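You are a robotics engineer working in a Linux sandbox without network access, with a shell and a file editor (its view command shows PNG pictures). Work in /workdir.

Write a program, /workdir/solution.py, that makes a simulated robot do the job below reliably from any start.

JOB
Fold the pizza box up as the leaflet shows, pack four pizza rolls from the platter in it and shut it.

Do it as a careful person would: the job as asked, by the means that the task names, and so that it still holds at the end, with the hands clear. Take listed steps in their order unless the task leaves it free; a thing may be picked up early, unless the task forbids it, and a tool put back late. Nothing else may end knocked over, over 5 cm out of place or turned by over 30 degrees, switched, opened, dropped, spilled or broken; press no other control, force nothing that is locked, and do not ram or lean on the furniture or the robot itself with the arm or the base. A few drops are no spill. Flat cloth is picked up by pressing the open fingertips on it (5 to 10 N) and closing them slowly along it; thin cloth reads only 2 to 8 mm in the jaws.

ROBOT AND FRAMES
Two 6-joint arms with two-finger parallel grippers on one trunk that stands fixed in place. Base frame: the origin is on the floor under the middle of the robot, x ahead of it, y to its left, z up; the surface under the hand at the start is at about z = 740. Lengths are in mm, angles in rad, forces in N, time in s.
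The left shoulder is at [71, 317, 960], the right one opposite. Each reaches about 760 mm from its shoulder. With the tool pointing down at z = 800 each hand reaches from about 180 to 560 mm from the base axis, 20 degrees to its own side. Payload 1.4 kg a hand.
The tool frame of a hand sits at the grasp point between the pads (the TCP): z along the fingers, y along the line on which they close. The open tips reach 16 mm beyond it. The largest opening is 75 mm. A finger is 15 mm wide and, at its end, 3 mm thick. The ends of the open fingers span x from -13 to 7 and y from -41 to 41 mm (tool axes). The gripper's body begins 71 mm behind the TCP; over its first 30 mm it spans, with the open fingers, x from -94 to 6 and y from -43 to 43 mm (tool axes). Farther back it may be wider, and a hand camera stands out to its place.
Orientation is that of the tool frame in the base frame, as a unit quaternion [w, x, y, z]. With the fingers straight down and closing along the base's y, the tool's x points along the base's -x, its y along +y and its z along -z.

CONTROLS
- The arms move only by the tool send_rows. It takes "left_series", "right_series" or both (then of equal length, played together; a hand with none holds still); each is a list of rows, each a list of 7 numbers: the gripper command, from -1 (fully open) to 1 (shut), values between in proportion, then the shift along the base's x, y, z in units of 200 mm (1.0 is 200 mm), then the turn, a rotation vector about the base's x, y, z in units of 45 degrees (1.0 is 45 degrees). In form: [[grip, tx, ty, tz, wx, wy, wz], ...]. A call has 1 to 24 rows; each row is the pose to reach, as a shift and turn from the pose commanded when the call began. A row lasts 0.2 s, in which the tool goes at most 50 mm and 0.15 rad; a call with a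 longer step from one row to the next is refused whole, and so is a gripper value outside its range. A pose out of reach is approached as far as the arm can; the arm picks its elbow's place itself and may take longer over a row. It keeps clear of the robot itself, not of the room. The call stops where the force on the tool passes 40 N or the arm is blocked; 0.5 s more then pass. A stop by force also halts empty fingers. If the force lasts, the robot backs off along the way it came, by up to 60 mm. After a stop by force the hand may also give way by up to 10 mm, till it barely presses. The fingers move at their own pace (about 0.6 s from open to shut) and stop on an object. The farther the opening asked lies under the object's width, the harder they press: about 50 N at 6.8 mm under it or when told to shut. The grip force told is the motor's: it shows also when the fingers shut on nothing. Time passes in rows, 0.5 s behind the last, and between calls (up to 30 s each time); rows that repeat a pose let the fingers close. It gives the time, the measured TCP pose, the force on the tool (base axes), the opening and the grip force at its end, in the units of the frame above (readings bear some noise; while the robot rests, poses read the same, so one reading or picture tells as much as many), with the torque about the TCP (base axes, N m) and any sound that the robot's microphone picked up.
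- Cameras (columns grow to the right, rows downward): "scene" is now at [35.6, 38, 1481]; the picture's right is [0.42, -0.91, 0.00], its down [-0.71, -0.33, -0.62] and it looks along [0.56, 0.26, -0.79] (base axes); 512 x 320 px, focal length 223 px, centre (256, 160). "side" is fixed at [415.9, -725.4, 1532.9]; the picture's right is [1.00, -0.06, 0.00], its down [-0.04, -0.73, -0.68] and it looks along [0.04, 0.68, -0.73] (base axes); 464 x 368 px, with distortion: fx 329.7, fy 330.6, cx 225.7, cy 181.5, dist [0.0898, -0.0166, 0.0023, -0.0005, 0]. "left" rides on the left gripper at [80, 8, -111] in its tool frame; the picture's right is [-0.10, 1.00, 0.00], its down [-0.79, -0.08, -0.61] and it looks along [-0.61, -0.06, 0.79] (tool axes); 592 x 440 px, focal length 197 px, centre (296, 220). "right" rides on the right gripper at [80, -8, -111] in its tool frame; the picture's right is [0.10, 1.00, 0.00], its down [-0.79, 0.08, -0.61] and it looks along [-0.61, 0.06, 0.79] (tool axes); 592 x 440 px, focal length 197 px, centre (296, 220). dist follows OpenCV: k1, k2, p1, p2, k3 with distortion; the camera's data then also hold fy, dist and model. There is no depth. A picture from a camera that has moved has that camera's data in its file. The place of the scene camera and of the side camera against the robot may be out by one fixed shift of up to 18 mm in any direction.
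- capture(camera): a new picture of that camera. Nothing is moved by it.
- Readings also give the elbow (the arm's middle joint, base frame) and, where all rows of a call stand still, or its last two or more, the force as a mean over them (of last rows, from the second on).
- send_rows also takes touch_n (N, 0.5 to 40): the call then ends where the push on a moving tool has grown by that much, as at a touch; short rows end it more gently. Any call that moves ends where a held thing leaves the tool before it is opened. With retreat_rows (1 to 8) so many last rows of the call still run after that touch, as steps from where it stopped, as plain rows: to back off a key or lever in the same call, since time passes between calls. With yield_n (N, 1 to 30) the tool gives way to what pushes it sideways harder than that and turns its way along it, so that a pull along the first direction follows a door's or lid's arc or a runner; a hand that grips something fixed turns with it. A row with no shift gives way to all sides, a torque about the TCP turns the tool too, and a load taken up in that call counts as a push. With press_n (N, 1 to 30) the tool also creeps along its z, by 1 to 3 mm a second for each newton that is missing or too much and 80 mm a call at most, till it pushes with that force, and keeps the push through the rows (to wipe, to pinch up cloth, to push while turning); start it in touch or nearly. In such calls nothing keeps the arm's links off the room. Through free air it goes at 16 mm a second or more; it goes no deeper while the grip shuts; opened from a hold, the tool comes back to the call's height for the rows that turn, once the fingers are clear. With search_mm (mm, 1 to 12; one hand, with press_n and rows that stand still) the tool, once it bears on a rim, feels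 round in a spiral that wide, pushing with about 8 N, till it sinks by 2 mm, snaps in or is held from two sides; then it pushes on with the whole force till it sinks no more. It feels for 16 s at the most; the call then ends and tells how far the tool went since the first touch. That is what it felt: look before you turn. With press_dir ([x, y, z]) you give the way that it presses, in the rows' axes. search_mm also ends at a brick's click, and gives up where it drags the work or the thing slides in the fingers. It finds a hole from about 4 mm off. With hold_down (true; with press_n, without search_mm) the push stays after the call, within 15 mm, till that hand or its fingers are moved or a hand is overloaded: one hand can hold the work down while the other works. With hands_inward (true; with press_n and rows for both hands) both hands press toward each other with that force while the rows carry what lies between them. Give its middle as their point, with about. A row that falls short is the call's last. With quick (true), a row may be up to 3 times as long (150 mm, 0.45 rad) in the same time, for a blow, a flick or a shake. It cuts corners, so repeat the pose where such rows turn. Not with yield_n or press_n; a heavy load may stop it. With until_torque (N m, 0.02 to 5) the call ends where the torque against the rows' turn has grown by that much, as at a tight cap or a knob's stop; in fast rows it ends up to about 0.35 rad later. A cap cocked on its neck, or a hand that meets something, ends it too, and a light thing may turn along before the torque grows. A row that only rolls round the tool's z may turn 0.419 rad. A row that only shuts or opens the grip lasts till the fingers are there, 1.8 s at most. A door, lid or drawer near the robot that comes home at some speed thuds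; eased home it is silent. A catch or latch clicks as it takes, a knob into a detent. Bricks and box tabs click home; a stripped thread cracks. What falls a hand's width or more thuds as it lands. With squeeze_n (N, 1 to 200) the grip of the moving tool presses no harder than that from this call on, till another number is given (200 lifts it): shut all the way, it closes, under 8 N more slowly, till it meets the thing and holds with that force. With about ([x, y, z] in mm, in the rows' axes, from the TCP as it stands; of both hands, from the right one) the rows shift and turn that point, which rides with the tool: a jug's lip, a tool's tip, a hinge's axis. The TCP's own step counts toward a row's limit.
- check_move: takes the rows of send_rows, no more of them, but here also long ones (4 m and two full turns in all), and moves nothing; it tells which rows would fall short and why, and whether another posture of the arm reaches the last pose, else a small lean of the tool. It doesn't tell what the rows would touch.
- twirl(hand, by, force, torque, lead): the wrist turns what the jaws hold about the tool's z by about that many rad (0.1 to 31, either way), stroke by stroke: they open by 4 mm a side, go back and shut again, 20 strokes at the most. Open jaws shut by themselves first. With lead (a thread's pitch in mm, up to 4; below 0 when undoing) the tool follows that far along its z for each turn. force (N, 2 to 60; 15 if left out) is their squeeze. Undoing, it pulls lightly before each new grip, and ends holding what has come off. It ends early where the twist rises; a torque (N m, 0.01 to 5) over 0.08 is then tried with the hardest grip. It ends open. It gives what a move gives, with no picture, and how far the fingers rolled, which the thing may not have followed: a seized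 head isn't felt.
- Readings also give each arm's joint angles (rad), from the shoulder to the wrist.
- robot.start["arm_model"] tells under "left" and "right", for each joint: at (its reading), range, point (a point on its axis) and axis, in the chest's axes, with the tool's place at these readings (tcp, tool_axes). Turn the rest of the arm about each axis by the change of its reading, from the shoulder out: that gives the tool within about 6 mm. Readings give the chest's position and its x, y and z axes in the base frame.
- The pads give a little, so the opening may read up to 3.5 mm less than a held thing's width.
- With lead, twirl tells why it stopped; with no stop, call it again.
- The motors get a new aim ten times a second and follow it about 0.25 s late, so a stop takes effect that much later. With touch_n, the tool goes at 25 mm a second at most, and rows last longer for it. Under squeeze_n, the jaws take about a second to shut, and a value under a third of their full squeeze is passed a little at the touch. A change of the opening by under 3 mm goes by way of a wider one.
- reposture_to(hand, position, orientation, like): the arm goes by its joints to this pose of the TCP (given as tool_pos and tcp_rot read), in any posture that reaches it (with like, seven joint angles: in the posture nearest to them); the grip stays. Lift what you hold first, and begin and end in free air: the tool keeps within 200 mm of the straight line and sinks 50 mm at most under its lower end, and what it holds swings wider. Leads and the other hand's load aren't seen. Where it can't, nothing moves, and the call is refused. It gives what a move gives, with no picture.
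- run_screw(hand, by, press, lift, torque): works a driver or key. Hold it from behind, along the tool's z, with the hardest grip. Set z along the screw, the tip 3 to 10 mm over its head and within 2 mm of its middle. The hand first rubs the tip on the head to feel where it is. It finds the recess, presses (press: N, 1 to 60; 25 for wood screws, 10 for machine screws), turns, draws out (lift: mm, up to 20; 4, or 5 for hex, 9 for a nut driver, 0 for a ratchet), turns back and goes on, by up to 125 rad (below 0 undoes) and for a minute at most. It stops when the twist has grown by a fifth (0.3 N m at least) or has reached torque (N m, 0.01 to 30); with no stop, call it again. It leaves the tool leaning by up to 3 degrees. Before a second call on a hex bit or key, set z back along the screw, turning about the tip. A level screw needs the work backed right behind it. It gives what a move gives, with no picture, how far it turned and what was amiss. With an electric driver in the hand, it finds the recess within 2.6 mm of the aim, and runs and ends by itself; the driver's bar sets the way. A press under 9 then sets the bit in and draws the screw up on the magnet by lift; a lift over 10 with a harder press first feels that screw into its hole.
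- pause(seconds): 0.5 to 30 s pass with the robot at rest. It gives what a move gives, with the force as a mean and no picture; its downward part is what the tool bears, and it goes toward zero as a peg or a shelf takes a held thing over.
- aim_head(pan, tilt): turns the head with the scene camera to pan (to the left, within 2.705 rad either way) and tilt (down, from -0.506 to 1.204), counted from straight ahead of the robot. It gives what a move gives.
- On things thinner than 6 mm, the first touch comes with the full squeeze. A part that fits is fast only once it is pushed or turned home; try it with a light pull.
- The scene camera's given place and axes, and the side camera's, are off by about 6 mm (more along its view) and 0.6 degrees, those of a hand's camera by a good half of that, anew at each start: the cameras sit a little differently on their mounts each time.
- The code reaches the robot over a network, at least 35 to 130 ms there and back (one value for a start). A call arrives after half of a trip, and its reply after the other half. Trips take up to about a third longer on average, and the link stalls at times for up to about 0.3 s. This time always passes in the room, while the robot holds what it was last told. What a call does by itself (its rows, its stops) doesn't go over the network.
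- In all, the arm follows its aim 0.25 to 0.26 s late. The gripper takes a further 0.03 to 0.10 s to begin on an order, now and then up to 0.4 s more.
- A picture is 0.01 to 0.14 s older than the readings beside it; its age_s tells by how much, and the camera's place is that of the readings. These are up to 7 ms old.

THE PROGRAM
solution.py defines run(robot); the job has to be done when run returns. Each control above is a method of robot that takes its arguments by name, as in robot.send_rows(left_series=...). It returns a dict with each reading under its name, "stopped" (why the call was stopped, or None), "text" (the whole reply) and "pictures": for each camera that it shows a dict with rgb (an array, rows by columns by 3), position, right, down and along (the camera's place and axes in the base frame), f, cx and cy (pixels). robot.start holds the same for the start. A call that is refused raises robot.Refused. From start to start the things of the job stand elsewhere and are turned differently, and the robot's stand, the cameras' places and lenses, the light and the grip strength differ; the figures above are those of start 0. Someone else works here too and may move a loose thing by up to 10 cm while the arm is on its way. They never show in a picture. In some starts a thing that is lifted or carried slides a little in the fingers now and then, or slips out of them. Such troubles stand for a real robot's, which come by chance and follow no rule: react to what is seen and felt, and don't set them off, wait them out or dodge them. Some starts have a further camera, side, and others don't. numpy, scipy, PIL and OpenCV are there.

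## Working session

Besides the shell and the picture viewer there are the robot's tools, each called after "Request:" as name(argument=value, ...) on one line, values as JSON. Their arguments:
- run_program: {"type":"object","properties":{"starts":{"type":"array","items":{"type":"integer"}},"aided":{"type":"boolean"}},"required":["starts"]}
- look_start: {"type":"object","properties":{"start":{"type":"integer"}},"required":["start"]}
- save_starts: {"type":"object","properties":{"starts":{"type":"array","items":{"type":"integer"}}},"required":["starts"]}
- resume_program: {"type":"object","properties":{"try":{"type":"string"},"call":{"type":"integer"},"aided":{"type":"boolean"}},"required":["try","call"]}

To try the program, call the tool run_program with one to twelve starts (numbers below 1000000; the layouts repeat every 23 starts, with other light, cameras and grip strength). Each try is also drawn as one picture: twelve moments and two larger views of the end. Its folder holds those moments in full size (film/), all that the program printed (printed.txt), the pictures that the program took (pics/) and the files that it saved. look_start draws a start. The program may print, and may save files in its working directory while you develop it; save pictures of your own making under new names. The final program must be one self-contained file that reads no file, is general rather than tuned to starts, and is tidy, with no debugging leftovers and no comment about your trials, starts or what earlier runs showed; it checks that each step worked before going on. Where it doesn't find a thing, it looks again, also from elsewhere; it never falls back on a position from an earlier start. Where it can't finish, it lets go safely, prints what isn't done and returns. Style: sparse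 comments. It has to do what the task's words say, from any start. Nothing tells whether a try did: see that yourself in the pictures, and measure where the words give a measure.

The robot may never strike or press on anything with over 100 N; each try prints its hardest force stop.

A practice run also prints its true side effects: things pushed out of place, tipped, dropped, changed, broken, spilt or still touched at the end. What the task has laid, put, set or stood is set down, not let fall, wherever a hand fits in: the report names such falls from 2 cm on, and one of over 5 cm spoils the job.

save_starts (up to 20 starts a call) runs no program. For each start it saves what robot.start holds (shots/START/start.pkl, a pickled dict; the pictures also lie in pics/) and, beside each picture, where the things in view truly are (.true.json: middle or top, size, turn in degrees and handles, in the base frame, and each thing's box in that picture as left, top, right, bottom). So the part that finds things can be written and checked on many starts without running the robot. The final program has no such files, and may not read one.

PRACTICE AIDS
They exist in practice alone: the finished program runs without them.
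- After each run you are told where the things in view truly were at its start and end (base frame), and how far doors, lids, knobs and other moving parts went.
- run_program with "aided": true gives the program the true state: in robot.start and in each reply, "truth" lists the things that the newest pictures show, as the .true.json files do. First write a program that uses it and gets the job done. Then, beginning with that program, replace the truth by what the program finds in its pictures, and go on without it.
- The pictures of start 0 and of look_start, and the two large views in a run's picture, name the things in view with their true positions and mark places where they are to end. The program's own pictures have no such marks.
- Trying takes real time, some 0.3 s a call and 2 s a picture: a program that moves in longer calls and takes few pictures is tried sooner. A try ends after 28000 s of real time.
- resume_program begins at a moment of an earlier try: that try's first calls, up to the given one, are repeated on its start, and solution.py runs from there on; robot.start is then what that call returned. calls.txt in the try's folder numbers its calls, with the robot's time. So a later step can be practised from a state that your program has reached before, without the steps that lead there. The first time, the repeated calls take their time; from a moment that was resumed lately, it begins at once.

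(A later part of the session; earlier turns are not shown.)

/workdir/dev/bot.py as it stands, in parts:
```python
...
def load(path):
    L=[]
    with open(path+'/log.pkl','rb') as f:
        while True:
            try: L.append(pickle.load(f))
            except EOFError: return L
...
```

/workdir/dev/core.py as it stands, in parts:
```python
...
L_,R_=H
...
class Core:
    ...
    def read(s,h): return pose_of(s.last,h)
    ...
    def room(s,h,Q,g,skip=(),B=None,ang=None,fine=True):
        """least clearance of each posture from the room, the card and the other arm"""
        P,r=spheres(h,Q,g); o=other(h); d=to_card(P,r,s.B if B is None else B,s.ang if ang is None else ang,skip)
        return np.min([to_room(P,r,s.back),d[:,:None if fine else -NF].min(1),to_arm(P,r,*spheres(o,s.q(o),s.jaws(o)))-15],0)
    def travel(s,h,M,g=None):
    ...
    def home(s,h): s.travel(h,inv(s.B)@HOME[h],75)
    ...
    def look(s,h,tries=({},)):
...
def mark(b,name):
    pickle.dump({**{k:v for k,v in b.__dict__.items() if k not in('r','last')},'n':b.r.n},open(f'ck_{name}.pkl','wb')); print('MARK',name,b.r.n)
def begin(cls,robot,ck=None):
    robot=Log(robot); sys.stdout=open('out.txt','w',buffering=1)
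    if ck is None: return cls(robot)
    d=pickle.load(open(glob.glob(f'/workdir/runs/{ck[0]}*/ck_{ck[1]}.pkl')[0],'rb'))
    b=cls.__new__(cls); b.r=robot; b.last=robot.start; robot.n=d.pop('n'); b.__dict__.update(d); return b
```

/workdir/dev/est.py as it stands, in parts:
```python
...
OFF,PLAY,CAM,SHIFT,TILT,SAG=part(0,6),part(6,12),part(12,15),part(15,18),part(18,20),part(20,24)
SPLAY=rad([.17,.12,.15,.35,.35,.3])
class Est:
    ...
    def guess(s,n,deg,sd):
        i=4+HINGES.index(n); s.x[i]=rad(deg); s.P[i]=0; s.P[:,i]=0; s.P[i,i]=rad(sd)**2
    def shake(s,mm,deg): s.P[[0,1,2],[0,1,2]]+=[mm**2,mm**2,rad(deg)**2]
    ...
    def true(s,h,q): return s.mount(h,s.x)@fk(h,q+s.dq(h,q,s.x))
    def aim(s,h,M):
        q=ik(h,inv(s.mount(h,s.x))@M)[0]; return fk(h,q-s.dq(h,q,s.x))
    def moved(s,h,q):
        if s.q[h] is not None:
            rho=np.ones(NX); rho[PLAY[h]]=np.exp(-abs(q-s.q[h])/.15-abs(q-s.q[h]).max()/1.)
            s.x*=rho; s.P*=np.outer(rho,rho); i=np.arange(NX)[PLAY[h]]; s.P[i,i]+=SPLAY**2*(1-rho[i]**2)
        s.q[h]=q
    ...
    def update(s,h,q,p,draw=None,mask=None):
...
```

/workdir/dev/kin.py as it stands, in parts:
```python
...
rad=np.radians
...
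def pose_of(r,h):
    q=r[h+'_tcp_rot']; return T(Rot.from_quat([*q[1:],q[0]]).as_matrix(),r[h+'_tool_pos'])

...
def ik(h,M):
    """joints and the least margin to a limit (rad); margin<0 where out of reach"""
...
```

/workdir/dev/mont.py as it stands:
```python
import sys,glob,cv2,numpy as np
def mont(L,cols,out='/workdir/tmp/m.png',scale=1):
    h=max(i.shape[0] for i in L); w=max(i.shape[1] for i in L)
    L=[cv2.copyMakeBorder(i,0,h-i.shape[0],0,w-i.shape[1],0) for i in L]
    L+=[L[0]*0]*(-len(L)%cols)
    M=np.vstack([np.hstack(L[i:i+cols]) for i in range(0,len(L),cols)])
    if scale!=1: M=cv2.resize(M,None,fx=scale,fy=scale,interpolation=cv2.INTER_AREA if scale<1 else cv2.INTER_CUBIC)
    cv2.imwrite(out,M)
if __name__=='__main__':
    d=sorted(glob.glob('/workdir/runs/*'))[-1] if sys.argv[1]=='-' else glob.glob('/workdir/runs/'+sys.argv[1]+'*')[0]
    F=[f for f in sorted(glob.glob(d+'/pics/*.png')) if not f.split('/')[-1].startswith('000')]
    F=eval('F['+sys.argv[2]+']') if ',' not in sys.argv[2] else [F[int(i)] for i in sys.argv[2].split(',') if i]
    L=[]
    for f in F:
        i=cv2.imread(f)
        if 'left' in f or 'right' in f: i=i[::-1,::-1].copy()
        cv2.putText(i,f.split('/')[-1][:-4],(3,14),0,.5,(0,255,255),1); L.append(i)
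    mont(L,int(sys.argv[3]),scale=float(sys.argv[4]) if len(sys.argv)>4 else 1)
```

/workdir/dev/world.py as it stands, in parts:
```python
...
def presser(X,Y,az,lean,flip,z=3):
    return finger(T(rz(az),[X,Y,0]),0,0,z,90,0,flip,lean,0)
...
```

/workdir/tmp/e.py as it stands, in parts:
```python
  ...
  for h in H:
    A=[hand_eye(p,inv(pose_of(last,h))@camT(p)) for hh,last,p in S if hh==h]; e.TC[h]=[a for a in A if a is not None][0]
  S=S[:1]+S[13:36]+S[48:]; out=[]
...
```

```bash
cd /workdir; cat dev/world.py; cat dev/core.py
```

```text
from est import *
def spin(axis,a):
    c,s=np.cos(a),np.sin(a); M=np.tile(np.eye(4),(len(a),1,1)); i,j=(axis+1)%3,(axis+2)%3
    M[:,i,i]=M[:,j,j]=c; M[:,j,i]=s; M[:,i,j]=-s; return M
def links(h,Q):
    s=SIGN[h]; Q=np.atleast_2d(Q).T; A=np.eye(4); F=[]
    for p,ax,a in(([60,-300*s,960],2,s*Q[0]),([20,0,0],1,Q[1]),([0,0,264],1,Q[2]-np.pi/2),([245,0,60],1,Q[3]-np.pi/2),([0,0,-74],0,-s*(Q[4]-np.pi/2)),([0,0,0],2,-s*Q[5])):
        A=A@T(None,p)@spin(ax,a); F.append(A)
    return F+[A@T(DOWN,[-44,0,-166.3])]
def row(a,b,r,n): return [[*c,r] for c in np.linspace(a,b,n)]
ARM=[(1,row([0,0,60],[0,0,264],45,5)),(2,row([0,0,0],[50,0,60],45,2)+row([90,0,60],[245,0,60],40,5)),(3,row([0,0,0],[60,0,-25],42,2)+row([70,0,-74],[0,0,-74],38,3))]
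BODY=row([-44,0,-166],[-44,0,-110],34,3)+row([20,0,-128],[85,0,-118],21,4)+[c for y in(-32,0,32) for c in row([-78,y,-76],[-10,y,-76],18,3)]
def fingers(g):
    return [c for s in(-1,1) for x0,x1,z,r,n in((-4,4,13.5,2.5,2),(-16,3,0,3.5,3),(-31,0,-20,6.5,3),(-48,-5,-40,12,3)) for c in row([x0,s*(g/2+r*.8),z],[x1,s*(g/2+r*.8),z],r,n)]
def spheres(h,Q,g):
    F=links(h,Q); out=[]; rr=[]
    for i,b in ARM+[(6,BODY+fingers(g))]:
        b=np.array(b,float); out.append(np.einsum('nij,kj->nki',F[i][:,:3,:3],b[:,:3])+F[i][:,None,:3,3]); rr.append(b[:,3])
    return np.concatenate(out,1),np.concatenate(rr)
NF=len(fingers(0))
def boxdist(P,lo,hi): return np.linalg.norm(np.maximum(np.maximum(np.subtract(lo,P),P-hi),0),axis=-1)
def to_room(P,r,back=610):
    d=np.minimum(boxdist(P[:,5:],[-300,-430,0],[180,430,880]),boxdist(P[:,5:],[-100,-90,880],[90,90,1600]))
    d=np.minimum(d,(back-P[:,5:,0]+.25*(P[:,5:,2]-740))*.97)
    return (d-r[5:]).min(1)
def to_card(P,r,B,ang,skip=()):
    F=frames(ang); d=P[...,2]-B[2,3]
    for n,(nn,c) in zip(NAMES,HULL):
        if n in skip: continue
        X=ap(inv(B@F[n]),P); d=np.minimum(d,np.hypot(np.maximum((X[...,:2]@nn.T-c).max(-1),0),X[...,2])-1.5)
    return d-r
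def to_arm(P,r,P2,r2):
    k=r>10; k2=r2>10; k[-NF::NF//2]=True; k2[-NF::NF//2]=True
    return (np.linalg.norm(P[:,k,None]-P2[:,None,k2],axis=-1)-r[k,None]-r2[k2]).min((1,2))
def iks(h,Ms):
    s=[ik(h,M) for M in Ms]; return np.array([q for q,_ in s]),min(m for _,m in s)
def angles(**kw): return rad([kw.get(n,0) for n in HINGES])
def crease(ang,n):
    par,pt,way,_=PANELS[n]; y=np.array([*way,0.])
    return frames(ang)[par]@T(np.c_[np.cross(y,UP),y,UP],[*pt,0])
def finger(Hf,x,y,z,phi,g,flip=0,pitch=0,outer=1):
    """the tip of the outer (1) or inner (-1) finger, or the middle (0), at x y z of a crease's frame"""
    R=rx(phi-90)@ry(pitch)@rz(180*flip)@DOWN; side=outer*(-1 if flip else 1); lead=np.clip(.5+R[2,0]*-60,-7,6) if pitch else .5
    return Hf@T(R,np.array([x,y,z],float)-R@[lead,side*g/2,16])
def presser(X,Y,az,lean,flip,z=3):
    return finger(T(rz(az),[X,Y,0]),0,0,z,90,0,flip,lean,0)
WIDTH={'S':48.4,'W':38.5,'L':39}
def wipe_path(w,a0,top,phi0=90):
    """outer tip in the crease's frame: angle, y, z, hand angle"""
    out=[]
    for a in np.linspace(a0,top,int((top-a0)/9)+2):
        phi=np.interp(a,[40,90],[phi0,90]); d=lambda t:np.array([np.cos(rad(t)),np.sin(rad(t))])
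        l0=min((w*np.sin(rad(a0))+1.5)/np.sin(rad(phi0)),.4*w); l=np.interp(a,[45,85],[l0,.4*w])
        p=w*d(a)-l*d(max(phi,a))+1.5*d(a-90)*min(a/60,1)
        out.append((a,*p,phi))
    return out
import copy,sys,glob,pickle,itertools
from bot import Log,load,blend
from world import *
np.set_printoptions(precision=1,suppress=True,linewidth=220,legacy='1.25')
L_,R_=H
def other(h): return H[h=='left']
def up(M,dz): return T(None,[0,0,dz])@M
HOME={h:T(DOWN,[215,-610*SIGN[h],950]) for h in H}
STIFF=np.array([80,80,80,10,10,10])
class Stuck(Exception): pass
class Core:
    def __init__(s,robot):
        s.r=robot; s.last=robot.start; s.e=Est(robot.start); s.cmd={h:s.read(h) for h in H}; s.gap={h:75. for h in H}
        s.bias={h:np.zeros(3) for h in H}; s.eyed=set(); s.rng=np.random.default_rng(0); s.back=610; s.k=0; s.th={}; s.note(robot.start)
    def read(s,h): return pose_of(s.last,h)
    def q(s,h): return ik(h,s.read(h))[0]
    @property
    def B(s): return s.e.box()
    @property
    def ang(s): return s.e.x[ANG]
    def at(s,h): return inv(s.B)@s.e.true(h,s.q(h))
    def jaws(s,h): return s.last[h+'_finger_gap']
    def aim(s,h,M,F=None,y=0):
        A=s.e.aim(h,T(None,s.bias[h])@s.B@M)
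        if F is None: return A
        q=ik(h,A)[0]; _,pt,ax=axes(h,q)
        return fk(h,q+np.cross(ax,(ap(A,[1,y,16])-pt)/1000)@(s.B[:3,:3]@F)/STIFF)
    def play(s,h,way,step=40,turn=.13,**kw):
        A,g=s.cmd[h],s.gap[h]; rows=[]
        for B,gb in way:
            g=g if gb is None else gb
            n=int(max(np.linalg.norm(B[:3,3]-A[:3,3])/step,np.linalg.norm(logr(B[:3,:3]@A[:3,:3].T))/turn))+1
            rows+=[(blend(A,B,k/n),g) for k in range(1,n+1)]; A=B
        m=iks(h,[M for M,_ in rows])[1]
        if m<-.03: print('REACH',h,round(m,2))
        if m<-.25: raise Stuck('a pose is out of reach')
        size=-(-len(rows)//-(-len(rows)//24))
        for i in range(0,len(rows),size):
            A=s.cmd[h]; part=rows[i:i+size]
            a=[[float(np.clip(1-g/37.5,-1,1)),*map(float,(M[:3,3]-A[:3,3])/200),*map(float,logr(M[:3,:3]@A[:3,:3].T)/(np.pi/4))] for M,g in part]
            r=s.last=s.r.send_rows(**{h+'_series':a},**kw); s.note(r); s.cmd[h],s.gap[h]=part[-1]
            extra=[l[:150] for l in r['text'].split('\n') if not l.startswith(('t:','left_','right_','chest','head','left joints','right joints','stops so'))]
            if extra: print('   >',r['t'],extra)
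            if r['stopped']: s.cmd[h]=s.read(h); return False
        return True
    def move(s,h,way,**kw): return s.play(h,[(s.aim(h,w[0],*w[2:]),w[1]) for w in way],**kw)
    def to(s,h,M,g=None,F=None,y=0,**kw): return s.move(h,[(M,g,F,y)],**kw)
    def wait(s,h,rows): return s.play(h,[(s.cmd[h],None)]*rows)
    def exact(s,h,M,g=None,tol=1.):
        for k in range(4):
            s.to(h,M,g); err=s.B[:3,:3]@(M-s.at(h))[:3,3]
            if np.linalg.norm(err)<tol or k==3: break
            s.bias[h]+=np.clip(err*.8,-8,8)
    def room(s,h,Q,g,skip=(),B=None,ang=None,fine=True):
        """least clearance of each posture from the room, the card and the other arm"""
        P,r=spheres(h,Q,g); o=other(h); d=to_card(P,r,s.B if B is None else B,s.ang if ang is None else ang,skip)
        return np.min([to_room(P,r,s.back),d[:,:None if fine else -NF].min(1),to_arm(P,r,*spheres(o,s.q(o),s.jaws(o)))-15],0)
    def travel(s,h,M,g=None):
        s.bias[h]=np.zeros(3); g=s.gap[h] if g is None else g; A,B=s.read(h),s.aim(h,M); q0,q1=ik(h,A)[0],ik(h,B)[0]
        real=lambda Q:Q+s.e.dq(h,q1,s.e.x)
        def judge(via):
            pts=[q0,*via,q1]; Q=np.vstack([np.linspace(a,b,int(abs(b-a).max()/.07)+2)[1:] for a,b in zip(pts,pts[1:])])
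            d=s.room(h,real(Q),g); far=[abs(Q-q).max(1)*120 for q in(q0,q1)]
            need=np.minimum(22,np.minimum(ends[0]-3+far[0]*.5,ends[1]-3+far[1]*.5))
            return (d-need).min(),Q
        ends=s.room(h,real(np.array([q0,q1])),g); best=judge([])
        for k in range(150):
            if best[0]>=0: break
            dz=[30,60,100,150][k%4]; via=[]
            for X,q in((A,q0),(B,q1)):
                v,m=ik(h,up(X,dz)); via.append(v if m>0 else q-[0,dz/400,0,0,0,0])
            if k>3: via=[via[0],(via[0]+via[1])/2+s.rng.normal(0,.35,6)*[1,1,1,1.5,1.5,1],via[1]][k%3==0:3-(k%5==0)]
            best=max(best,judge(np.clip(via,LIM[:,0]+.05,LIM[:,1]-.05)),key=lambda t:t[0])
        if best[0]<0: print('TIGHT',h,best[0].round(),ends.round())
        Q=best[1]
        return s.play(h,[(fk(h,q),g) for q in Q[(len(Q)-1)%2::2]],step=48,turn=.145)
    def home(s,h): s.travel(h,inv(s.B)@HOME[h],75)
    def choose(s,hands,options,make,g=30,skip=(),cost=lambda o:0):
        """the arm and option whose poses keep best within reach and clear"""
        out=[]
        for h,o in itertools.product(hands,options):
            Q,m=iks(h,[s.aim(h,M) for M in make(*o)])
            c=s.room(h,Q+s.e.dq(h,Q[0],s.e.x),g,skip,fine=False).min() if m>0 else 0
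            out.append((min(m/.25,c/15,1)-cost(o)-.02*abs(Q[0]-s.q(h)).max(),h,o,round(m,2),round(c)))
        t=max(out,key=lambda t:t[0]); print('  choose',round(t[0],2),*t[1:]); return t[1],t[2]
    def look(s,h,tries=({},)):
        r=s.r.capture(camera=h); s.note(r); p=r['pictures'][h]; TC=inv(s.read(h))@camT(p); q=s.q(h)
        if h not in s.eyed:
            X=hand_eye(p,TC) if s.jaws(h)>74 else None; s.e.TC[h]=TC if X is None else X
            if X is not None: s.eyed.add(h)
            else: print('NO EYE')
        mask=np.zeros(p['rgb'].shape[:2],np.uint8); o=other(h); P,rr=spheres(o,s.q(o),s.jaws(o)); Pc=ap(inv(camT(p)),P[0])
        for u,z,a in zip(proj(p,Pc),Pc,rr):
            if z[2]>a+20: cv2.circle(mask,tuple(int(v) for v in u),int((a+12)*p['f']*np.linalg.norm(z)/z[2]**2),1,-1)
        s.k+=1; A=s.e.true(h,q); x0=s.e.x[:3].copy(); res=[]
        for t in tries:
            e=copy.deepcopy(s.e)
            for n,v in t.items(): e.guess(n,*v)
            n,share,chi=e.update(h,q,p,mask=mask); res.append((n*(1.5-.5/max(share,.1))-.3*chi,n,share,chi,e))
        best=max(res,key=lambda t:t[0]); s.e=best[-1]; copy.deepcopy(s.e).update(h,q,p,f'o{s.k:02d}.png',mask)
        bad=' '.join(f"{SH[n]}:{s.e.ang(SH[n]):.0f}/{t['now']:.0f}" for n,t in s.fresh.items() if n in SH and(abs(t['now']-s.e.ang(SH[n]))>2.5 or any(SH[n] in x for x in tries)))
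        print(f'  look {s.k} {h[0]}',[round(t[0]) for t in res],best[1:4],'hand',(s.e.true(h,q)-A)[:3,3],'box',(s.e.x[:3]-x0)*[1,1,57.3],bad)
        return best[2]
    def note(s,r):
        if r.get('truth'): s.fresh={t['name'].replace('pizza box ',''):t for t in r['truth']}; s.th.update(s.fresh)
    def say(s,tag,h,Hf=None,y=0):
        t=s.th['pizza box']; M=s.at(h) if Hf is None else inv(Hf)@s.at(h); R=(s.B if Hf is None else s.B@Hf)[:3,:3]
        print(f"{tag} t{s.last['t']} {h[0]}{ap(M,[.5,y*s.jaws(h)/2,16])} ph{np.degrees(np.arctan2(-M[2,2],-M[1,2])):.0f} g{s.jaws(h)}/{s.last[h+'_finger_force']:.0f} F{(np.array(s.last[h+'_force'])@R).round()} box{np.int_(t['centre'])},{t['yaw']%360-180:.0f},{t['tilt']}",' '.join(f"{SH[n]}={t['now']:.0f}" for n,t in s.fresh.items() if n in SH and abs(t['now'])>1.5 and(s.show is None or SH[n] in s.show)))
    show=None
SH={'right side':'nS','left side':'fS','right front ear':'nFE','left front ear':'fFE','right back ear':'nBE','left back ear':'fBE','front wall':'FW','wall top':'WT','inner wall':'IW','back wall':'BW','lid':'LID','right lid wing':'nW','left lid wing':'fW','lid flap':'FL'}
def mark(b,name):
    pickle.dump({**{k:v for k,v in b.__dict__.items() if k not in('r','last')},'n':b.r.n},open(f'ck_{name}.pkl','wb')); print('MARK',name,b.r.n)
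def begin(cls,robot,ck=None):
    robot=Log(robot); sys.stdout=open('out.txt','w',buffering=1)
    if ck is None: return cls(robot)
    d=pickle.load(open(glob.glob(f'/workdir/runs/{ck[0]}*/ck_{ck[1]}.pkl')[0],'rb'))
    b=cls.__new__(cls); b.r=robot; b.last=robot.start; robot.n=d.pop('n'); b.__dict__.update(d); return b
```

```bash
cd /workdir; cat dev/job.py; cat dev/exp.py; cat dev/bot.py; cat dev/o; cat dev/v.py; cat solution.py
```

```text
from core import *
def side(flip): return -1 if flip else 1
def pol(r,a): return r*np.array([np.cos(rad(a)),np.sin(rad(a))])
SPAN={'S':(0,-45,45),'W':(-10,20,-40),'L':(0,-35,35)}
class Job(Core):
    def cheat_start(s):
        b=s.th['pizza box']; s.e.x[:3]=[*b['centre'][:2],rad(b['yaw']-90)]
        s.survey(R_)
    def survey(s,h):
        spots=[(-60,0,110,0),(-130,50,70,20),(-30,30,70,20)] if h==R_ else[(110,30,90,25)]
        for k,(X,Y,z,lean) in enumerate(spots):
            make=lambda az,fl:[presser(X,Y,az,lean,fl,z)]
            _,o=s.choose([h],itertools.product(range(60*k,360,180) if h==R_ else range(0,360,30),(0,1)),make,75); s.travel(h,make(*o)[0],75); s.look(h)
    def drag(s,h,goal,spot=(0,0)):
        for _ in range(3):
            D=inv(s.B)@goal; w=logr(D[:3,:3])
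            if np.linalg.norm(D[:3,3])<10 and abs(w[2])<.06: return
            way=[blend(np.eye(4),D,t) for t in np.linspace(0,1,int(max(np.linalg.norm(D[:3,3])/15,abs(w[2])/.08))+2)]
            make=lambda az,lean,fl:[X@presser(*spot,az,lean,fl) for X in(way[0],way[len(way)//2],way[-1])]
            _,o=s.choose([h],itertools.product(range(0,360,30),(0,15,30),(0,1)),make,75,NAMES,lambda o:o[1]/100); M=make(*o)[0]
            s.travel(h,up(M,45),75); s.look(h); s.exact(h,up(M,4),tol=2); F=np.array([0,0,-7.]); s.to(h,M,None,F); A=s.at(h)
            s.move(h,[(X@M,None,F) for X in way[1:]]); s.say('dragged',h); C=s.at(h)@inv(A); N=s.B@C
            s.to(h,up(C@M,45)); s.e.x[:3]=[*N[:2,3],np.arctan2(N[1,0],N[0,0])]; s.e.shake(5,4); s.look(h)
    def pinch(s,n,hands=(R_,)):
        w=WIDTH[n[-1]]; Hf=lambda:crease(s.ang,n); d=15; a0=s.e.ang(n)
        pose=lambda x,fl,phi,g:finger(Hf(),x,-d,1.5,phi,g,fl,0,-1)
        h,o=s.choose(hands,itertools.product(SPAN[n[-1]],(0,1)),lambda *o:[up(pose(*o,88,72),45),pose(*o,88,72),pose(*o,115,55)],70,(),lambda o:abs(o[0])/300)
        g0=min(w+d+9,75); s.travel(h,up(pose(*o,87.5,g0),45),g0); s.look(h); a0=s.e.ang(n); y=-side(o[1]); Fo=Hf()[:3,:3]@[0,-3,-21.]
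        s.exact(h,up(pose(*o,87.5,g0),3.5),g0); s.to(h,pose(*o,84,g0),g0,Fo,y*g0/2); s.say('press',h,Hf(),-y)
        g=w*np.cos(rad(a0))+d
        s.move(h,[(pose(*o,85,g),g-6,Fo,y*g/2)]*3,squeeze_n=14); s.say('shut',h,Hf(),-y)
        top=np.interp(a0,[2,5],[13,27])
        s.move(h,[(pose(*o,90+t,g-t*t/90),g-20,Fo,y*g/2) for t in np.linspace(0,top,8)]); s.say('roll',h,Hf(),-y); s.wait(h,10); s.say('held',h,Hf(),-y)
        s.to(h,pose(*o,90+top,g),g0,None,squeeze_n=200); s.to(h,up(pose(*o,90,g0),45),g0); s.e.shake(2,1)
        s.look(h,[{n:(a,3)} for a in(a0+1,a0+8,a0+15)])
    def crimp(s,n,top=130,hands=(R_,),leans=(45,55,65,75,84)):
        w=WIDTH[n[-1]]; Hf=lambda:crease(s.ang,n)
        def depth(a0,phi): return min((w*np.sin(rad(a0))-.5)/np.sin(rad(phi)),w*.62)
        def pose(x,fl,p,a,phi,l,g): return finger(Hf(),x,*(pol(w,a)-pol(l,phi)+pol(1.5,phi-90)),phi,g,fl,p)
        def make(x,fl,p,phi):
            a0=s.e.ang(n); phi=max(phi,a0); l=depth(a0,phi); return [up(pose(x,fl,p,a0,phi,l,20),45)]+[pose(x,fl,p,a,max(a,phi),l,20) for a in(a0,90,top)]
        h,o=s.choose(hands,itertools.product(SPAN[n[-1]],(0,1),(0,),leans),make,20,(n,),lambda o:abs(o[0])/300+(max(o[3],s.e.ang(n))-45)/150)
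        s.travel(h,make(*o)[0],30); s.look(h); a0=s.e.ang(n); phi=max(o[3],a0); l=depth(a0,phi); P=lambda a,ph,g:pose(*o[:3],a,ph,l,g)
        g=min(l*np.tan(rad(phi-a0))+3,w*.8); out=T(None,Hf()[:3,:3]@[0,*pol(3,phi-90)]); print('l',l,'g',g)
        s.exact(h,out@P(a0,phi,g+7),g+7); s.say('pre',h,Hf(),-(-side(o[1])))
        y=side(o[1])
        s.move(h,[(P(a0,phi,g),0)]*2); s.say('shut',h,Hf(),y)
        last=a0
        for a in(a0+(phi-a0)*.5,phi,100,top):
            s.move(h,[(P(t,max(t,phi),3),0) for t in np.linspace(last,a,4)[1:]]); last=a; s.say(f'a{a:.0f}',h,Hf(),y)
        s.wait(h,15); s.say('held',h,Hf(),y); rest=top*.55
        s.move(h,[(P(t,max(t,phi),3),0) for t in np.linspace(top,rest,6)[1:]]); s.to(h,P(rest,max(rest,phi),3),25); s.say('open',h,Hf(),y)
        s.to(h,up(P(rest,max(rest,phi),3),45)); s.e.shake(8,3); s.look(h,[{n:(a,5)} for a in(a0+8,45,rest)])
from job import *
def run(robot):
    s=begin(Job,robot,('029','nS1')); h=R_
    for n,w,x,d,sq,inc in(('fS',48.4,0,13,14,1),('fW',38.5,-10,13,17,0),('nW',38.5,-10,20,14,1),('FL',39,0,13,14,0)):
        Hf=lambda:crease(s.ang,n); pose=lambda x,fl,phi,g:finger(Hf(),x,-d,1.5,phi,g,fl,0,-1); g0=w+d+8
        h,o=s.choose([R_],itertools.product([x],(0,1)),lambda *o:[up(pose(*o,88,g0),45),pose(*o,88,g0),pose(*o,120,50)],70); y=-side(o[1])
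        def say(tag):
            M=inv(Hf())@s.at(h); g=s.jaws(h); a,b=ap(M,[[.5,y*g/2,16],[.5,-y*g/2,16]])
            print(f"{n} {tag} in{a[1:]} out{b[1:]} ph{np.degrees(np.arctan2(-M[2,2],-M[1,2])):.1f} g{g}/{s.last[h+'_finger_force']:.0f} F{(np.array(s.last[h+'_force'])@(s.B@Hf())[:3,:3]).round()}",[t['now'] for k,t in s.fresh.items() if SH.get(k)==n])
        Fo=Hf()[:3,:3]@[0,-3,-21.]; phi=87.2
        s.travel(h,up(pose(*o,phi,g0),45),g0); s.look(h); s.exact(h,up(pose(*o,phi,g0),3.5),g0)
        s.to(h,pose(*o,phi,g0),g0,Fo,y*g0/2); say(f'press{phi}'); g=w+d
        s.move(h,[(pose(*o,phi,g),g-25,Fo,y*g/2)]*3,squeeze_n=sq); say('shut'); last=phi
        for k,t in enumerate((93,99,103,107,111,116,121)):
            s.move(h,[(pose(*o,u,g-(u-87)**2/200),g-25,Fo,y*g/2) for u in np.linspace(last,t,7 if k<2 else 4)[1:]],**({'squeeze_n':sq+k} if inc else {})); say(f'r{t}'); last=t
            if s.jaws(h)<g-22: break
        s.wait(h,10); s.to(h,pose(*o,last,g),g0,None,squeeze_n=200); s.to(h,up(pose(*o,90,g0),45),g0); s.e.shake(2,1); s.look(h,[{n:(a,3)} for a in(0,8,16)])
    mark(s,'all')
import pickle, numpy as np, cv2
from kin import *
H=('left','right')
class Log:
    def __init__(s,robot):
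        s.r=robot; s.start=robot.start; s.Refused=robot.Refused; s.f=open('log.pkl','wb'); s.n=0
        s.put('start',{},robot.start)
    def put(s,name,kw,r):
        pickle.dump((name,kw,r),s.f); s.f.flush()
    def __getattr__(s,name):
        def f(**kw):
            r=getattr(s.r,name)(**kw); s.put(name,kw,r); s.n+=1; return r
        return f
def load(path):
    L=[]
    with open(path+'/log.pkl','rb') as f:
        while True:
            try: L.append(pickle.load(f))
            except EOFError: return L
def blend(A,B,t):
    return T(rotv(t*logr(B[:3,:3]@A[:3,:3].T))@A[:3,:3],A[:3,3]+t*(B[:3,3]-A[:3,3]))
class Bot:
    def __init__(s,robot):
        s.r=robot; s.last=robot.start
        s.cmd={h:pose_of(s.last,h) for h in H}; s.gap={h:s.last[h+'_finger_gap'] for h in H}
    def read(s,h): return pose_of(s.last,h)
    def rows(s,h,way,step,turn):
        A,g=s.cmd[h],s.gap[h]; out=[]
        for B,gb in way:
            gb=g if gb is None else gb
            n=int(max(np.linalg.norm(B[:3,3]-A[:3,3])/step,np.linalg.norm(logr(B[:3,:3]@A[:3,:3].T))/turn))+1
            out+=[(blend(A,B,k/n),gb) for k in range(1,n+1)]
            A,g=B,gb
        return out
    def play(s,ways,step=40,turn=.13,**kw):
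        R={h:s.rows(h,w,step,turn) for h,w in ways.items()}
        n=max(map(len,R.values()))
        for h in R:
            R[h]+=R[h][-1:]*(n-len(R[h]))
            m=min(ik(h,M)[1] for M,_ in R[h])
            if m<0: raise RuntimeError(f'REACH {h} {m:.3f}')
        size=-(-n//-(-n//23))
        for i in range(0,n,size):
            a={}
            for h in R:
                A=s.cmd[h]
                a[h+'_series']=[[float(np.clip(1-g/37.5,-1,1)),*map(float,(M[:3,3]-A[:3,3])/200),*map(float,logr(M[:3,:3]@A[:3,:3].T)/(np.pi/4))] for M,g in R[h][i:i+size]]
            r=s.last=s.r.send_rows(**a,**kw)
            for h in R: s.cmd[h],s.gap[h]=R[h][i:i+size][-1]
            extra=[l for l in r['text'].split('\n') if not l.startswith(('t:','left_','right_','chest','head','left joints','right joints','stops so'))]
            if extra: print('   >',r['t'],extra)
            if r['stopped'] or 'out of reach' in r['text']:
                for h in R: s.cmd[h]=s.read(h)
                return False
        return True
    def go(s,h,M,gap=None,**kw): return s.play({h:[(M,gap)]},**kw)
    def snap(s,c):
        r=s.r.capture(camera=c); s.truth=r.get('truth'); return r['pictures'][c]
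#!/bin/bash
d=$(ls -d /workdir/runs/* | tail -1); [ -n "$1" ] && [ "$1" != - ] && d=$(ls -d /workdir/runs/$1* | tail -1)
cut -c1-210 $d/out.txt | tail -n ${2:-200}; tail -5 $d/printed.txt | cut -c1-200
import sys,glob,cv2
sys.path.insert(0,'/workdir/dev')
from mont import mont
d=sorted(glob.glob('/workdir/runs/*'))[-1] if sys.argv[1]=='-' else sorted(glob.glob('/workdir/runs/'+sys.argv[1]+'*'))[0]
L=[]
for k in sys.argv[2].split(','):
    f=glob.glob(f'{d}/film/{int(k[1:]):02d}_*')[0] if k[0]=='f' else glob.glob(f'{d}/pics/{int(k[1:]):03d}_*.png')[0] if k[0]=='p' else f'{d}/o{int(k):02d}.png'
    i=cv2.imread(f)
    if k[0]=='p' and 'scene' not in f and 'side' not in f: i=i[::-1,::-1].copy()
    if k[0] not in 'fp': i=cv2.resize(i,None,fx=.5,fy=.5,interpolation=cv2.INTER_AREA)
    cv2.putText(i,k,(3,14),0,.5,(0,255,255),1); L.append(i)
mont(L,int(sys.argv[3]) if len(sys.argv)>3 else 2,scale=float(sys.argv[4]) if len(sys.argv)>4 else 1)
import sys; sys.path.insert(0,'/workdir/dev'); sys.dont_write_bytecode=True
from exp import run
```

```bash
cd /workdir; ls runs | tail -8; ls tmp | head -50; ls start0/pics; dev/o 032 70; cat shots/12/pics/000_scene.true.json | head -c 3500
```

```text
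025_start12
026_start12
027_start12
028_start12
029_start12
030_start12
031_start12
032_start12
a.py
b.py
c.py
cal.pkl
e.py
f.py
g.py
hand.py
k.py
l0.png
lay.py
m.png
o0.png
o1.png
o10.png
o11.png
o12.png
o13.png
o14.png
o15.png
o16.png
o17.png
o18.png
o19.png
o2.png
o20.png
o21.png
o22.png
o23.png
o24.png
o25.png
o26.png
o27.png
o28.png
o29.png
o3.png
o30.png
o31.png
o4.png
o5.png
o6.png
o7.png
o8.png
o9.png
pl.py
plate.py
sc0.png
sc1.png
stiff.py
stops.py
000_left.json
000_left.png
000_right.json
000_right.png
000_scene.json
000_scene.png
000_side.json
000_side.png
  choose 0.98 right (0, 1) 0.43 36
  look 18 r [233] (236, 0.99, 4.9) hand [ 2.4 -2.1 -0.8] box [0.4 1.6 0.2] 
fS press87.2 in[-13.5   0.3] out[55.2 -2.8] ph87.4 g68.8/0 F[ 1. -3. 20.] [0.1]
fS shut in[-12.2   0.3] out[47.5 -2.4] ph87.4 g59.8/12 F[-1.  2. 20.] [0.2]
fS r93 in[-14.2  -0.6] out[45.4  2.2] ph92.7 g59.7/11 F[-1.  6. 20.] [7.2]
fS r99 in[-15.7  -1.3] out[42.8  7. ] ph98.1 g59.1/15 F[ 1.  4. 20.] [14.3]
fS r103 in[-14.5  -0.9] out[26.2  6.9] ph100.9 g41.5/0 F[-1.  1. 20.] [1.1]
fS r107 in[-14.2  -0.9] out[20.5  8.1] ph104.5 g35.9/0 F[ 0. -2. 23.] [1.1]
  look 19 r [235, 228, 201] (235, 1.0, 1.4) hand [-0.6 -0.2 -0.2] box [ 1.8  1.2 -0.2] fS:-0/1
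  choose 0.99 right (-10, 1) 0.33 37
  look 20 r [103] (152, 0.62, 6.5) hand [-0.1  0.6  1.5] box [0.6 1.6 0.3] 
fW press87.2 in[-21.2  -5. ] out[38.2 -9.2] ph86.0 g59.5/0 F[-1. -4. 19.] [0.2]
fW shut in[-21.3  -5.2] out[36.6 -8.7] ph86.5 g58.0/14 F[ 1.  2. 20.] [0.9]
fW r93 in[-24.8  -6.8] out[32.8 -5.7] ph91.1 g57.6/14 F[ 0.  4. 19.] [8.4]
fW r99 in[-24.9  -8.2] out[18.2 -3.6] ph96.1 g43.4/0 F[-0.  2. 21.] [0.6]
fW r103 in[-24.5  -8.8] out[ 1.4 -5. ] ph98.3 g26.2/0 F[-0.  3. 20.] [0.6]
  look 21 r [183, 180, 182] (199, 0.87, 4.5) hand [0.1 0.7 1. ] box [-0.1  1.4  0.1] fW:0/1
  choose 0.95 right (-10, 1) 0.37 64
  look 22 r [7] (57, 0.37, 5.9) hand [1.3 3.4 0.2] box [ 0.2 -0.8  0.2] 
nW press87.2 in[-9.1 -8.3] out[57.2 -8.8] ph89.6 g66.3/0 F[-0.  1. 17.] [0.1]
nW shut in[-7.7 -8.2] out[39.4 -9.1] ph88.9 g47.2/14 F[-0.  3. 15.] [0.2]
nW r93 in[-7.9 -7.6] out[38.8 -4.3] ph94.0 g46.8/12 F[-1.  3. 15.] [6.5]
nW r99 in[-8.3 -6.8] out[37.6  0.8] ph99.4 g46.5/10 F[-0.  4. 14.] [12.9]
nW r103 in[-7.1 -6. ] out[27.1  2.2] ph103.4 g35.2/0 F[-3.  0. 14.] [0.1]
  look 23 r [17, 17, 15] (56, 0.42, 0.1) hand [ 0.2 -0.4 -0.1] box [-0.2 -0.5  0.1] nW:8/0
  choose 0.97 right (0, 1) 0.49 65
  look 24 r [159] (182, 0.85, 22.8) hand [ 0.8 -2.   4.1] box [1.8 1.9 0.4] nW:8/0 fW:-4/1
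FL press87.2 in[-15.6  -3. ] out[44.  -6.4] ph86.7 g59.7/0 F[ 4. -3. 21.] [0.3]
FL shut in[-15.6  -3.1] out[37.5 -5.9] ph87.0 g53.2/13 F[-1.  3. 20.] [0.8]
FL r93 in[-16.   -3.5] out[36.9 -1.3] ph92.3 g52.9/12 F[-1.  4. 20.] [8.3]
FL r99 in[-16.4  -3.4] out[35.6  3.9] ph98.0 g52.5/9 F[-2.  5. 20.] [16.0]
FL r103 in[-16.5  -3.5] out[34.4  7.1] ph101.8 g52.0/13 F[-1.  4. 19.] [21.2]
FL r107 in[-16.4  -3.5] out[33.1 10.4] ph105.7 g51.4/11 F[-1.  5. 19.] [26.5]
FL r111 in[-15.   -3.3] out[12.5  6.2] ph109.0 g29.1/0 F[-3.  2. 18.] [7.3]
  look 25 r [167, 151, 152] (171, 0.97, 3.1) hand [0.3 0.3 0.6] box [ 1.5 -2.1 -0.4] FL:-1/7 fW:-5/1 nW:9/0 fS:-2/1
MARK all 130
{"time_s": 0.0, "things": [{"name": "pizza box", "centre": [390.0, -195.0, 741.0], "size": [183.0, 193.0, 3.0], "yaw": -178.0, "tilt": 0, "foot_top_z": [740.0, 743.0], "box": [287, 146, 355, 200]}, {"name": "pizza roll", "centre": [379.0, 193.0, 754.0], "size": [52.0, 51.0, 20.0], "yaw": -41.0, "tilt": 0, "foot_top_z": [744.0, 763.0], "box": [184, 161, 201, 177]}, {"name": "pizza box inside", "top": [390.0, -197.0, 743.0], "size": [156.0, 156.0], "yaw": -178.0}, {"name": "pizza roll", "centre": [506.0, 207.0, 754.0], "size": [52.0, 51.0, 20.0], "yaw": -161.0, "tilt": 0, "foot_top_z": [744.0, 763.0], "box": [190, 127, 202, 142]}, {"name": "pizza roll", "centre": [441.0, 264.0, 754.0], "size": [52.0, 51.0, 20.0], "yaw": 119.0, "tilt": 0, "foot_top_z": [744.0, 763.0], "box": [165, 143, 181, 159]}, {"name": "pizza roll", "centre": [444.0, 136.0, 754.0], "size": [52.0, 51.0, 20.0], "yaw": 39.0, "tilt": 0, "foot_top_z": [744.0, 763.0], "box": [205, 144, 221, 159]}, {"name": "pizza box right front ear", "centre": [270.0, -76.0, 741.0], "handles": [[274.0, -54.0, 741.0]], "moves": "turns", "axis": [1.0, 0.03, 0.0], "pivot":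 [271.0, -106.0, 741.0], "now": -0.0, "shut_open": [90.0, 0.0], "box": [270, 201, 291, 215]}, {"name": "pizza box wall top", "centre": [385.0, -47.0, 741.0], "moves": "turns", "axis": [1.0, 0.03, 0.0], "pivot": [385.0, -51.0, 741.0], "now": -0.0, "shut_open": [90.0, 0.0], "box": [269, 160, 273, 199]}, {"name": "pizza box front wall", "centre": [386.0, -74.0, 741.0], "moves": "turns", "axis": [1.0, 0.03, 0.0], "pivot": [387.0, -99.0, 741.0], "now": -0.0, "shut_open": [90.0, 0.0], "box": [272, 159, 289, 200]}, {"name": "pizza box inner wall", "centre": [384.0, -20.0, 741.0], "handles": [[384.0, -5.0, 741.0]], "moves": "turns", "axis": [1.0, 0.03, 0.0], "pivot": [385.0, -44.0, 741.0], "now": 0.0, "shut_open": [90.0, 0.0], "box": [254, 147, 270, 199]}, {"name": "pizza box right side", "centre": [274.0, -199.0, 741.0], "moves": "turns", "axis": [-0.03, 1.0, 0.0], "pivot": [298.0, -198.0, 741.0], "now": 0.0, "shut_open": [90.0, 0.0], "box": [290, 200, 357, 216]}, {"name": "platter", "centre": [443.0, 200.0, 745.0], "size": [180.0, 200.0, 10.0], "yaw": -41.0, "tilt": 0, "foot_top_z": [740.0, 750.0], "box": [153, 119, 234, 190]}, {"name": "pizza box left front ear", "centre": [501.0, -69.0, 741.0], "handles": [[491.0, -47.0, 741.0]], "moves": "turns", "axis": [1.0, 0.03, 0.0], "pivot": [503.0, -98.0, 741.0], "now": -0.0, "shut_open": [90.0, 0.0]}, {"name": "pizza box right back ear", "centre": [278.0, -319.0, 741.0], "handles": [[283.0, -339.0, 741.0]], "moves": "turns", "axis": [-1.0, -0.03, 0.0], "pivot": [277.0, -292.0, 741.0], "now": 0.0, "shut_open": [90.0, 0.0], "box": [354, 201, 375, 216]}, {"name": "pizza box left side", "centre": [505.0, -192.0, 741.0], "moves": "turns", "axis": [0.03, -1.0, 0.0], "pivot": [481.0, -192.0, 741.0], "now": 0.0, "shut_open": [90.0, 0.0], "box":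 [316, 134, 344, 146]}, {"name": "pizza box back wall", "centre": [394.0, -316.0, 741.0], "moves": "turns", "axis": [-1.0, -0.03, 0.0], "pivot": [393.0, -292.0, 741.0], "now": -0.0, "shut_open": [90.0, 0.0], "box": [345, 146, 371, 200]}]}
```

View /workdir/start0/pics/000_scene.png

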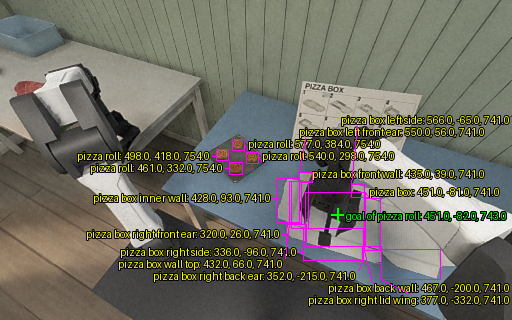

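```bash
cd /workdir; cat > dev/rep.py <<'E'
import sys; sys.path.insert(0,'/workdir/dev')
from job import *
import est
run,ck=sys.argv[1],sys.argv[2:4]
d=pickle.load(open(glob.glob(f'/workdir/runs/{ck[0]}*/ck_{ck[1]}.pkl')[0],'rb')); e=d['e']
L=load(glob.glob(f'/workdir/runs/{run}*')[0]); k=d['k']
for name,kw,r in L:
    if name!='capture': continue
    h=kw['camera']; p=r['pictures'][h]; q=ik(h,pose_of(r,h))[0]; k+=1; res=[]
    t=[t for t in r['truth'] if t['name']=='pizza box']
    for f in(0,1,2,4):
        c=copy.deepcopy(e); c.shake(2,1); A=c.true(h,q); i=np.arange(NX)[PLAY[h]]; c.moved(h,q); c.P[i,i]+=(f*SPLAY)**2; c.shake(2*f,f)
        if k==25: c.guess('FL',7,3)
        o=c.update(h,q,p,f'tmp/r{k}_{f}.png'); res.append((o[0],c))
        print(k,f,o,(c.true(h,q)-A)[:3,3],c.x[:4]*[1,1,57.3,1],np.degrees(c.x[PLAY[h]]),t and(t[0]['centre'],t[0]['yaw']-90+360))
    e=max(res,key=lambda t:t[0])[1]; print('   q',np.degrees(q),'off',np.degrees(e.x[OFF[h]]),'tilt',np.degrees(e.x[TILT[h]]),e.x[SHIFT[h]],np.degrees(e.x[CAM[h]]))
E
python3 dev/rep.py 032 029 nS1
```

```text
Traceback (most recent call last):
  File "/workdir/dev/rep.py", line 9, in <module>
    h=kw['camera']; p=r['pictures'][h]; q=ik(h,pose_of(r,h))[0]; k+=1; res=[]
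                                               ~~~~~~~^^^^^
  File "/workdir/dev/kin.py", line 40, in pose_of
    q=r[h+'_tcp_rot']; return T(Rot.from_quat([*q[1:],q[0]]).as_matrix(),r[h+'_tool_pos'])
      ~^^^^^^^^^^^^^^
KeyError: 'right_tcp_rot'
```

```bash
cd /workdir; python3 - <<'E'
s=open('dev/rep.py').read()
s=s.replace("    if name!='capture': continue\n","    if name!='capture': last=r; continue\n").replace("pose_of(r,h)","pose_of(last,h)")
open('dev/rep.py','w').write(s)
E
python3 dev/rep.py 032 029 nS1
```

```text
18 0 (237, 0.99, 2.8) [ 2.  -1.6 -0.9] [ 397.2 -204.2   91.4  740. ] [-0.1  0.  -0.  -0.1  0.1 -0.1] ([397.0, -205.0, 741.0], 91.0)
18 1 (237, 0.99, 1.9) [ 2.1 -1.7 -0.7] [ 397.3 -204.    91.4  740. ] [-0.1 -0.  -0.  -0.1  0.1 -0.2] ([397.0, -205.0, 741.0], 91.0)
18 2 (237, 0.99, 1.0) [ 2.2 -1.7 -0.7] [ 397.4 -203.7   91.3  740. ] [-0.1 -0.  -0.  -0.1  0.1 -0.2] ([397.0, -205.0, 741.0], 91.0)
18 4 (239, 0.99, 0.3) [ 2.2 -1.7 -0.7] [ 397.5 -203.5   91.3  740. ] [-0.1 -0.  -0.  -0.2  0.1 -0.2] ([397.0, -205.0, 741.0], 91.0)
   q [ 16.1  55.7  63.7  63.6  89.4 -69.2] off [ 1.6 -0.5  0.3 -0.3  2.1 -4.4] tilt [2.  0.3] [1.8 2.8 4.3] [-0.1  0.1 -0.6]
19 0 (236, 1.0, 1.1) [-0.6 -0.4 -0.3] [ 399.3 -203.2   91.   740. ] [-0.1  0.  -0.  -0.   0.2 -0.2] ([399.0, -205.0, 741.0], 91.0)
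19 1 (234, 0.99, 0.5) [-0.7 -0.5 -0.3] [ 399.2 -203.4   91.1  740. ] [-0.1  0.  -0.  -0.   0.2 -0.2] ([399.0, -205.0, 741.0], 91.0)
19 2 (235, 1.0, 0.2) [-0.7 -0.4 -0.2] [ 399.2 -203.5   91.1  740. ] [-0.1  0.   0.  -0.   0.2 -0.2] ([399.0, -205.0, 741.0], 91.0)
19 4 (235, 1.0, 0.1) [-0.7 -0.4 -0.2] [ 399.2 -203.4   91.1  740. ] [-0.1  0.   0.  -0.   0.2 -0.2] ([399.0, -205.0, 741.0], 91.0)
   q [ 17.1  53.2  67.8  59.9  89.8 -68.5] off [ 1.6 -0.5  0.3 -0.3  2.1 -4.4] tilt [1.9 0.3] [1.8 2.9 4.3] [-0.1  0.1 -0.6]
20 0 (159, 0.65, 5.4) [-0.1  2.5  1.3] [ 400.6 -200.3   91.6  740. ] [-0.  -0.  -0.1  0.3 -0.1 -0.1] ([399.0, -205.0, 741.0], 91.0)
20 1 (179, 0.72, 6.2) [1.2 2.7 2.8] [ 401.9 -200.3   91.7  740. ] [-0.  -0.2 -0.1  0.2 -0.2 -0.2] ([399.0, -205.0, 741.0], 91.0)
20 2 (208, 0.83, 5.8) [2.6 2.9 4.2] [ 403.3 -199.9   91.9  740. ] [-0.  -0.3 -0.3  0.2 -0.6 -0.4] ([399.0, -205.0, 741.0], 91.0)
20 4 (213, 0.85, 2.6) [3.6 2.8 5.1] [ 404.3 -199.9   91.9  740. ] [-0.1 -0.5 -0.4  0.1 -0.7 -0.5] ([399.0, -205.0, 741.0], 91.0)
   q [-11.2  51.1  70.9  61.1  90.2 -96.4] off [ 1.6 -0.5  0.3 -0.3  2.  -4.4] tilt [1.9 0.2] [2.  2.6 4.2] [-0.1  0.1 -0.7]
21 0 (225, 0.92, 4.3) [-1.   1.1 -0.2] [ 403.5 -198.4   91.9  740. ] [ 0.  -0.5 -0.1  0.2 -0.7 -0.4] ([400.0, -205.0, 742.0], 91.0)
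21 1 (233, 0.95, 2.9) [-0.7  1.   0.1] [ 403.9 -198.5   91.9  740. ] [-0.  -0.5 -0.2  0.2 -0.8 -0.4] ([400.0, -205.0, 742.0], 91.0)
21 2 (236, 0.96, 1.6) [-0.2  0.7  0.5] [ 404.4 -198.8   92.   740. ] [-0.  -0.6 -0.3  0.2 -0.8 -0.4] ([400.0, -205.0, 742.0], 91.0)
21 4 (238, 0.97, 0.6) [0.1 0.5 0.8] [ 404.8 -199.    92.   740. ] [-0.1 -0.6 -0.4  0.2 -0.9 -0.4] ([400.0, -205.0, 742.0], 91.0)
   q [-11.   47.8  76.9  55.2  90.  -96.4] off [ 1.6 -0.5  0.3 -0.3  2.  -4.4] tilt [1.9 0.2] [2.1 2.5 4.2] [-0.1  0.1 -0.6]
22 0 (60, 0.38, 3.2) [-2.3  1.9 -3.2] [ 404.6 -206.2   91.1  740. ] [ 0.  -0.  -0.   0.1 -0.2 -0. ] ([400.0, -205.0, 742.0], 91.0)
22 1 (60, 0.38, 2.6) [-2.2  2.  -3.1] [ 404.4 -205.7   91.2  740. ] [ 0.1 -0.1 -0.   0.1 -0.3 -0.1] ([400.0, -205.0, 742.0], 91.0)
22 2 (126, 0.75, 16.3) [6.1 2.5 2.4] [ 412.2 -203.6   91.9  740. ] [ 0.2 -0.5 -0.4 -0.4 -1.8 -0.4] ([400.0, -205.0, 742.0], 91.0)
22 4 (156, 0.92, 12.1) [3.7 1.7 6.8] [ 409.6 -204.4   91.7  740. ] [ 0.3 -1.1 -1.   1.3 -1.2 -0.5] ([400.0, -205.0, 742.0], 91.0)
   q [-39.9  18.7 124.4  33.7  88.   54.3] off [ 1.7 -0.7  0.5 -0.5  1.7 -4.3] tilt [1.5 0.3] [2.5 1.1 2.9] [-0.   0.1 -0.7]
23 0 (133, 0.9, 5.2) [-0.3 -0.3 -1.4] [ 410.9 -206.2   91.2  740. ] [ 0.2 -1.  -0.6  0.8 -1.  -0.2] ([400.0, -205.0, 742.0], 91.0)
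23 1 (139, 0.94, 3.2) [-0.2 -0.3 -1.1] [ 410.5 -205.8   91.3  740. ] [ 0.3 -1.  -0.7  0.9 -1.  -0.3] ([400.0, -205.0, 742.0], 91.0)
23 2 (139, 0.94, 1.8) [-0.4 -0.3 -0.7] [ 409.9 -205.5   91.4  740. ] [ 0.3 -1.1 -0.8  1.1 -1.  -0.4] ([400.0, -205.0, 742.0], 91.0)
23 4 (139, 0.94, 0.8) [-0.7 -0.4 -0.3] [ 409.2 -205.6   91.4  740. ] [ 0.3 -1.2 -0.9  1.3 -0.9 -0.4] ([400.0, -205.0, 742.0], 91.0)
   q [-39.5  20.6 121.   37.5  90.5  55.6] off [ 1.7 -0.7  0.6 -0.5  1.6 -4.3] tilt [1.4 0.3] [2.7 0.6 2.2] [-0.   0.1 -0.7]
24 0 (211, 0.97, 19.0) [-0.9  0.8 -4.2] [ 411.1 -197.9   91.7  740. ] [ 0.1 -0.2 -0.1  0.2 -0.7 -0.1] ([400.0, -205.0, 742.0], 91.0)
24 1 (211, 0.97, 14.1) [-0.8  0.1 -4.2] [ 411.5 -198.6   91.7  740. ] [ 0.  -0.3 -0.2  0.2 -0.9 -0.2] ([400.0, -205.0, 742.0], 91.0)
24 2 (212, 0.97, 8.0) [-0.8 -0.8 -4.1] [ 411.9 -199.5   91.6  740. ] [-0.1 -0.4 -0.3  0.3 -1.  -0.3] ([400.0, -205.0, 742.0], 91.0)
24 4 (212, 0.97, 3.0) [-0.9 -1.7 -4. ] [ 412.2 -200.4   91.6  740. ] [-0.1 -0.6 -0.5  0.3 -1.1 -0.3] ([400.0, -205.0, 742.0], 91.0)
   q [-34.1  51.4  68.7  60.5  88.1 -29.4] off [ 1.8 -0.8  0.7 -0.6  1.3 -4.3] tilt [1.1 0.3] [ 3.2 -0.3  1.3] [-0.   0.1 -0.7]
25 0 (177, 0.99, 3.2) [-0.4 -0.2  0.2] [ 412.9 -202.    91.1  740. ] [-0.1 -0.4 -0.2  0.2 -0.8 -0.2] ([400.0, -206.0, 741.0], 91.0)
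25 1 (177, 0.99, 1.7) [ 0.  -0.   0.4] [ 412.9 -201.9   91.2  740. ] [-0.  -0.5 -0.3  0.2 -0.9 -0.2] ([400.0, -206.0, 741.0], 91.0)
25 2 (177, 0.99, 0.9) [0.4 0.  0.6] [ 412.8 -202.    91.3  740. ] [ 0.  -0.5 -0.3  0.2 -0.9 -0.3] ([400.0, -206.0, 741.0], 91.0)
25 4 (176, 0.99, 0.3) [0.7 0.1 0.7] [ 412.7 -202.    91.4  740. ] [ 0.1 -0.5 -0.3  0.2 -0.8 -0.3] ([400.0, -206.0, 741.0], 91.0)
   q [-32.4  50.8  71.2  57.7  90.6 -27.8] off [ 1.8 -0.8  0.7 -0.6  1.2 -4.3] tilt [1.1 0.3] [ 3.5 -0.5  1.3] [-0.   0.  -0.7]
```

```bash
cd /workdir; cat > dev/exp.py <<'E'
from job import *
import est
def run(robot):
    est.SPLAY*=4
    s=begin(Job,robot); b=s.th['pizza box']; s.e.x[:3]=[*b['centre'][:2],rad(b['yaw']-90)]; rng=np.random.default_rng(1)
    for h,n,xs in((R_,22,(-260,120)),(L_,12,(0,170))):
        k=0
        while k<n:
            M=presser(rng.uniform(*xs),rng.uniform(-110,130),rng.uniform(0,360),rng.uniform(0,10 if k<2 else 35),rng.integers(2),rng.uniform(50,130))
            q,m=ik(h,s.aim(h,M))
            if m<.15 or s.room(h,q[None],75)[0]<25: continue
            if h in s.e.TC:
                C=M@s.e.TC[h]; c=C[:3,3]-C[:3,2]*C[2,3]/C[2,2]
                if C[2,2]>-.4 or not(-300<c[0]<150 and abs(c[1])<90): continue
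            s.travel(h,M,75); s.look(h); k+=1
        s.home(h)
    mark(s,'all')
E
```

```text
(no output)
```

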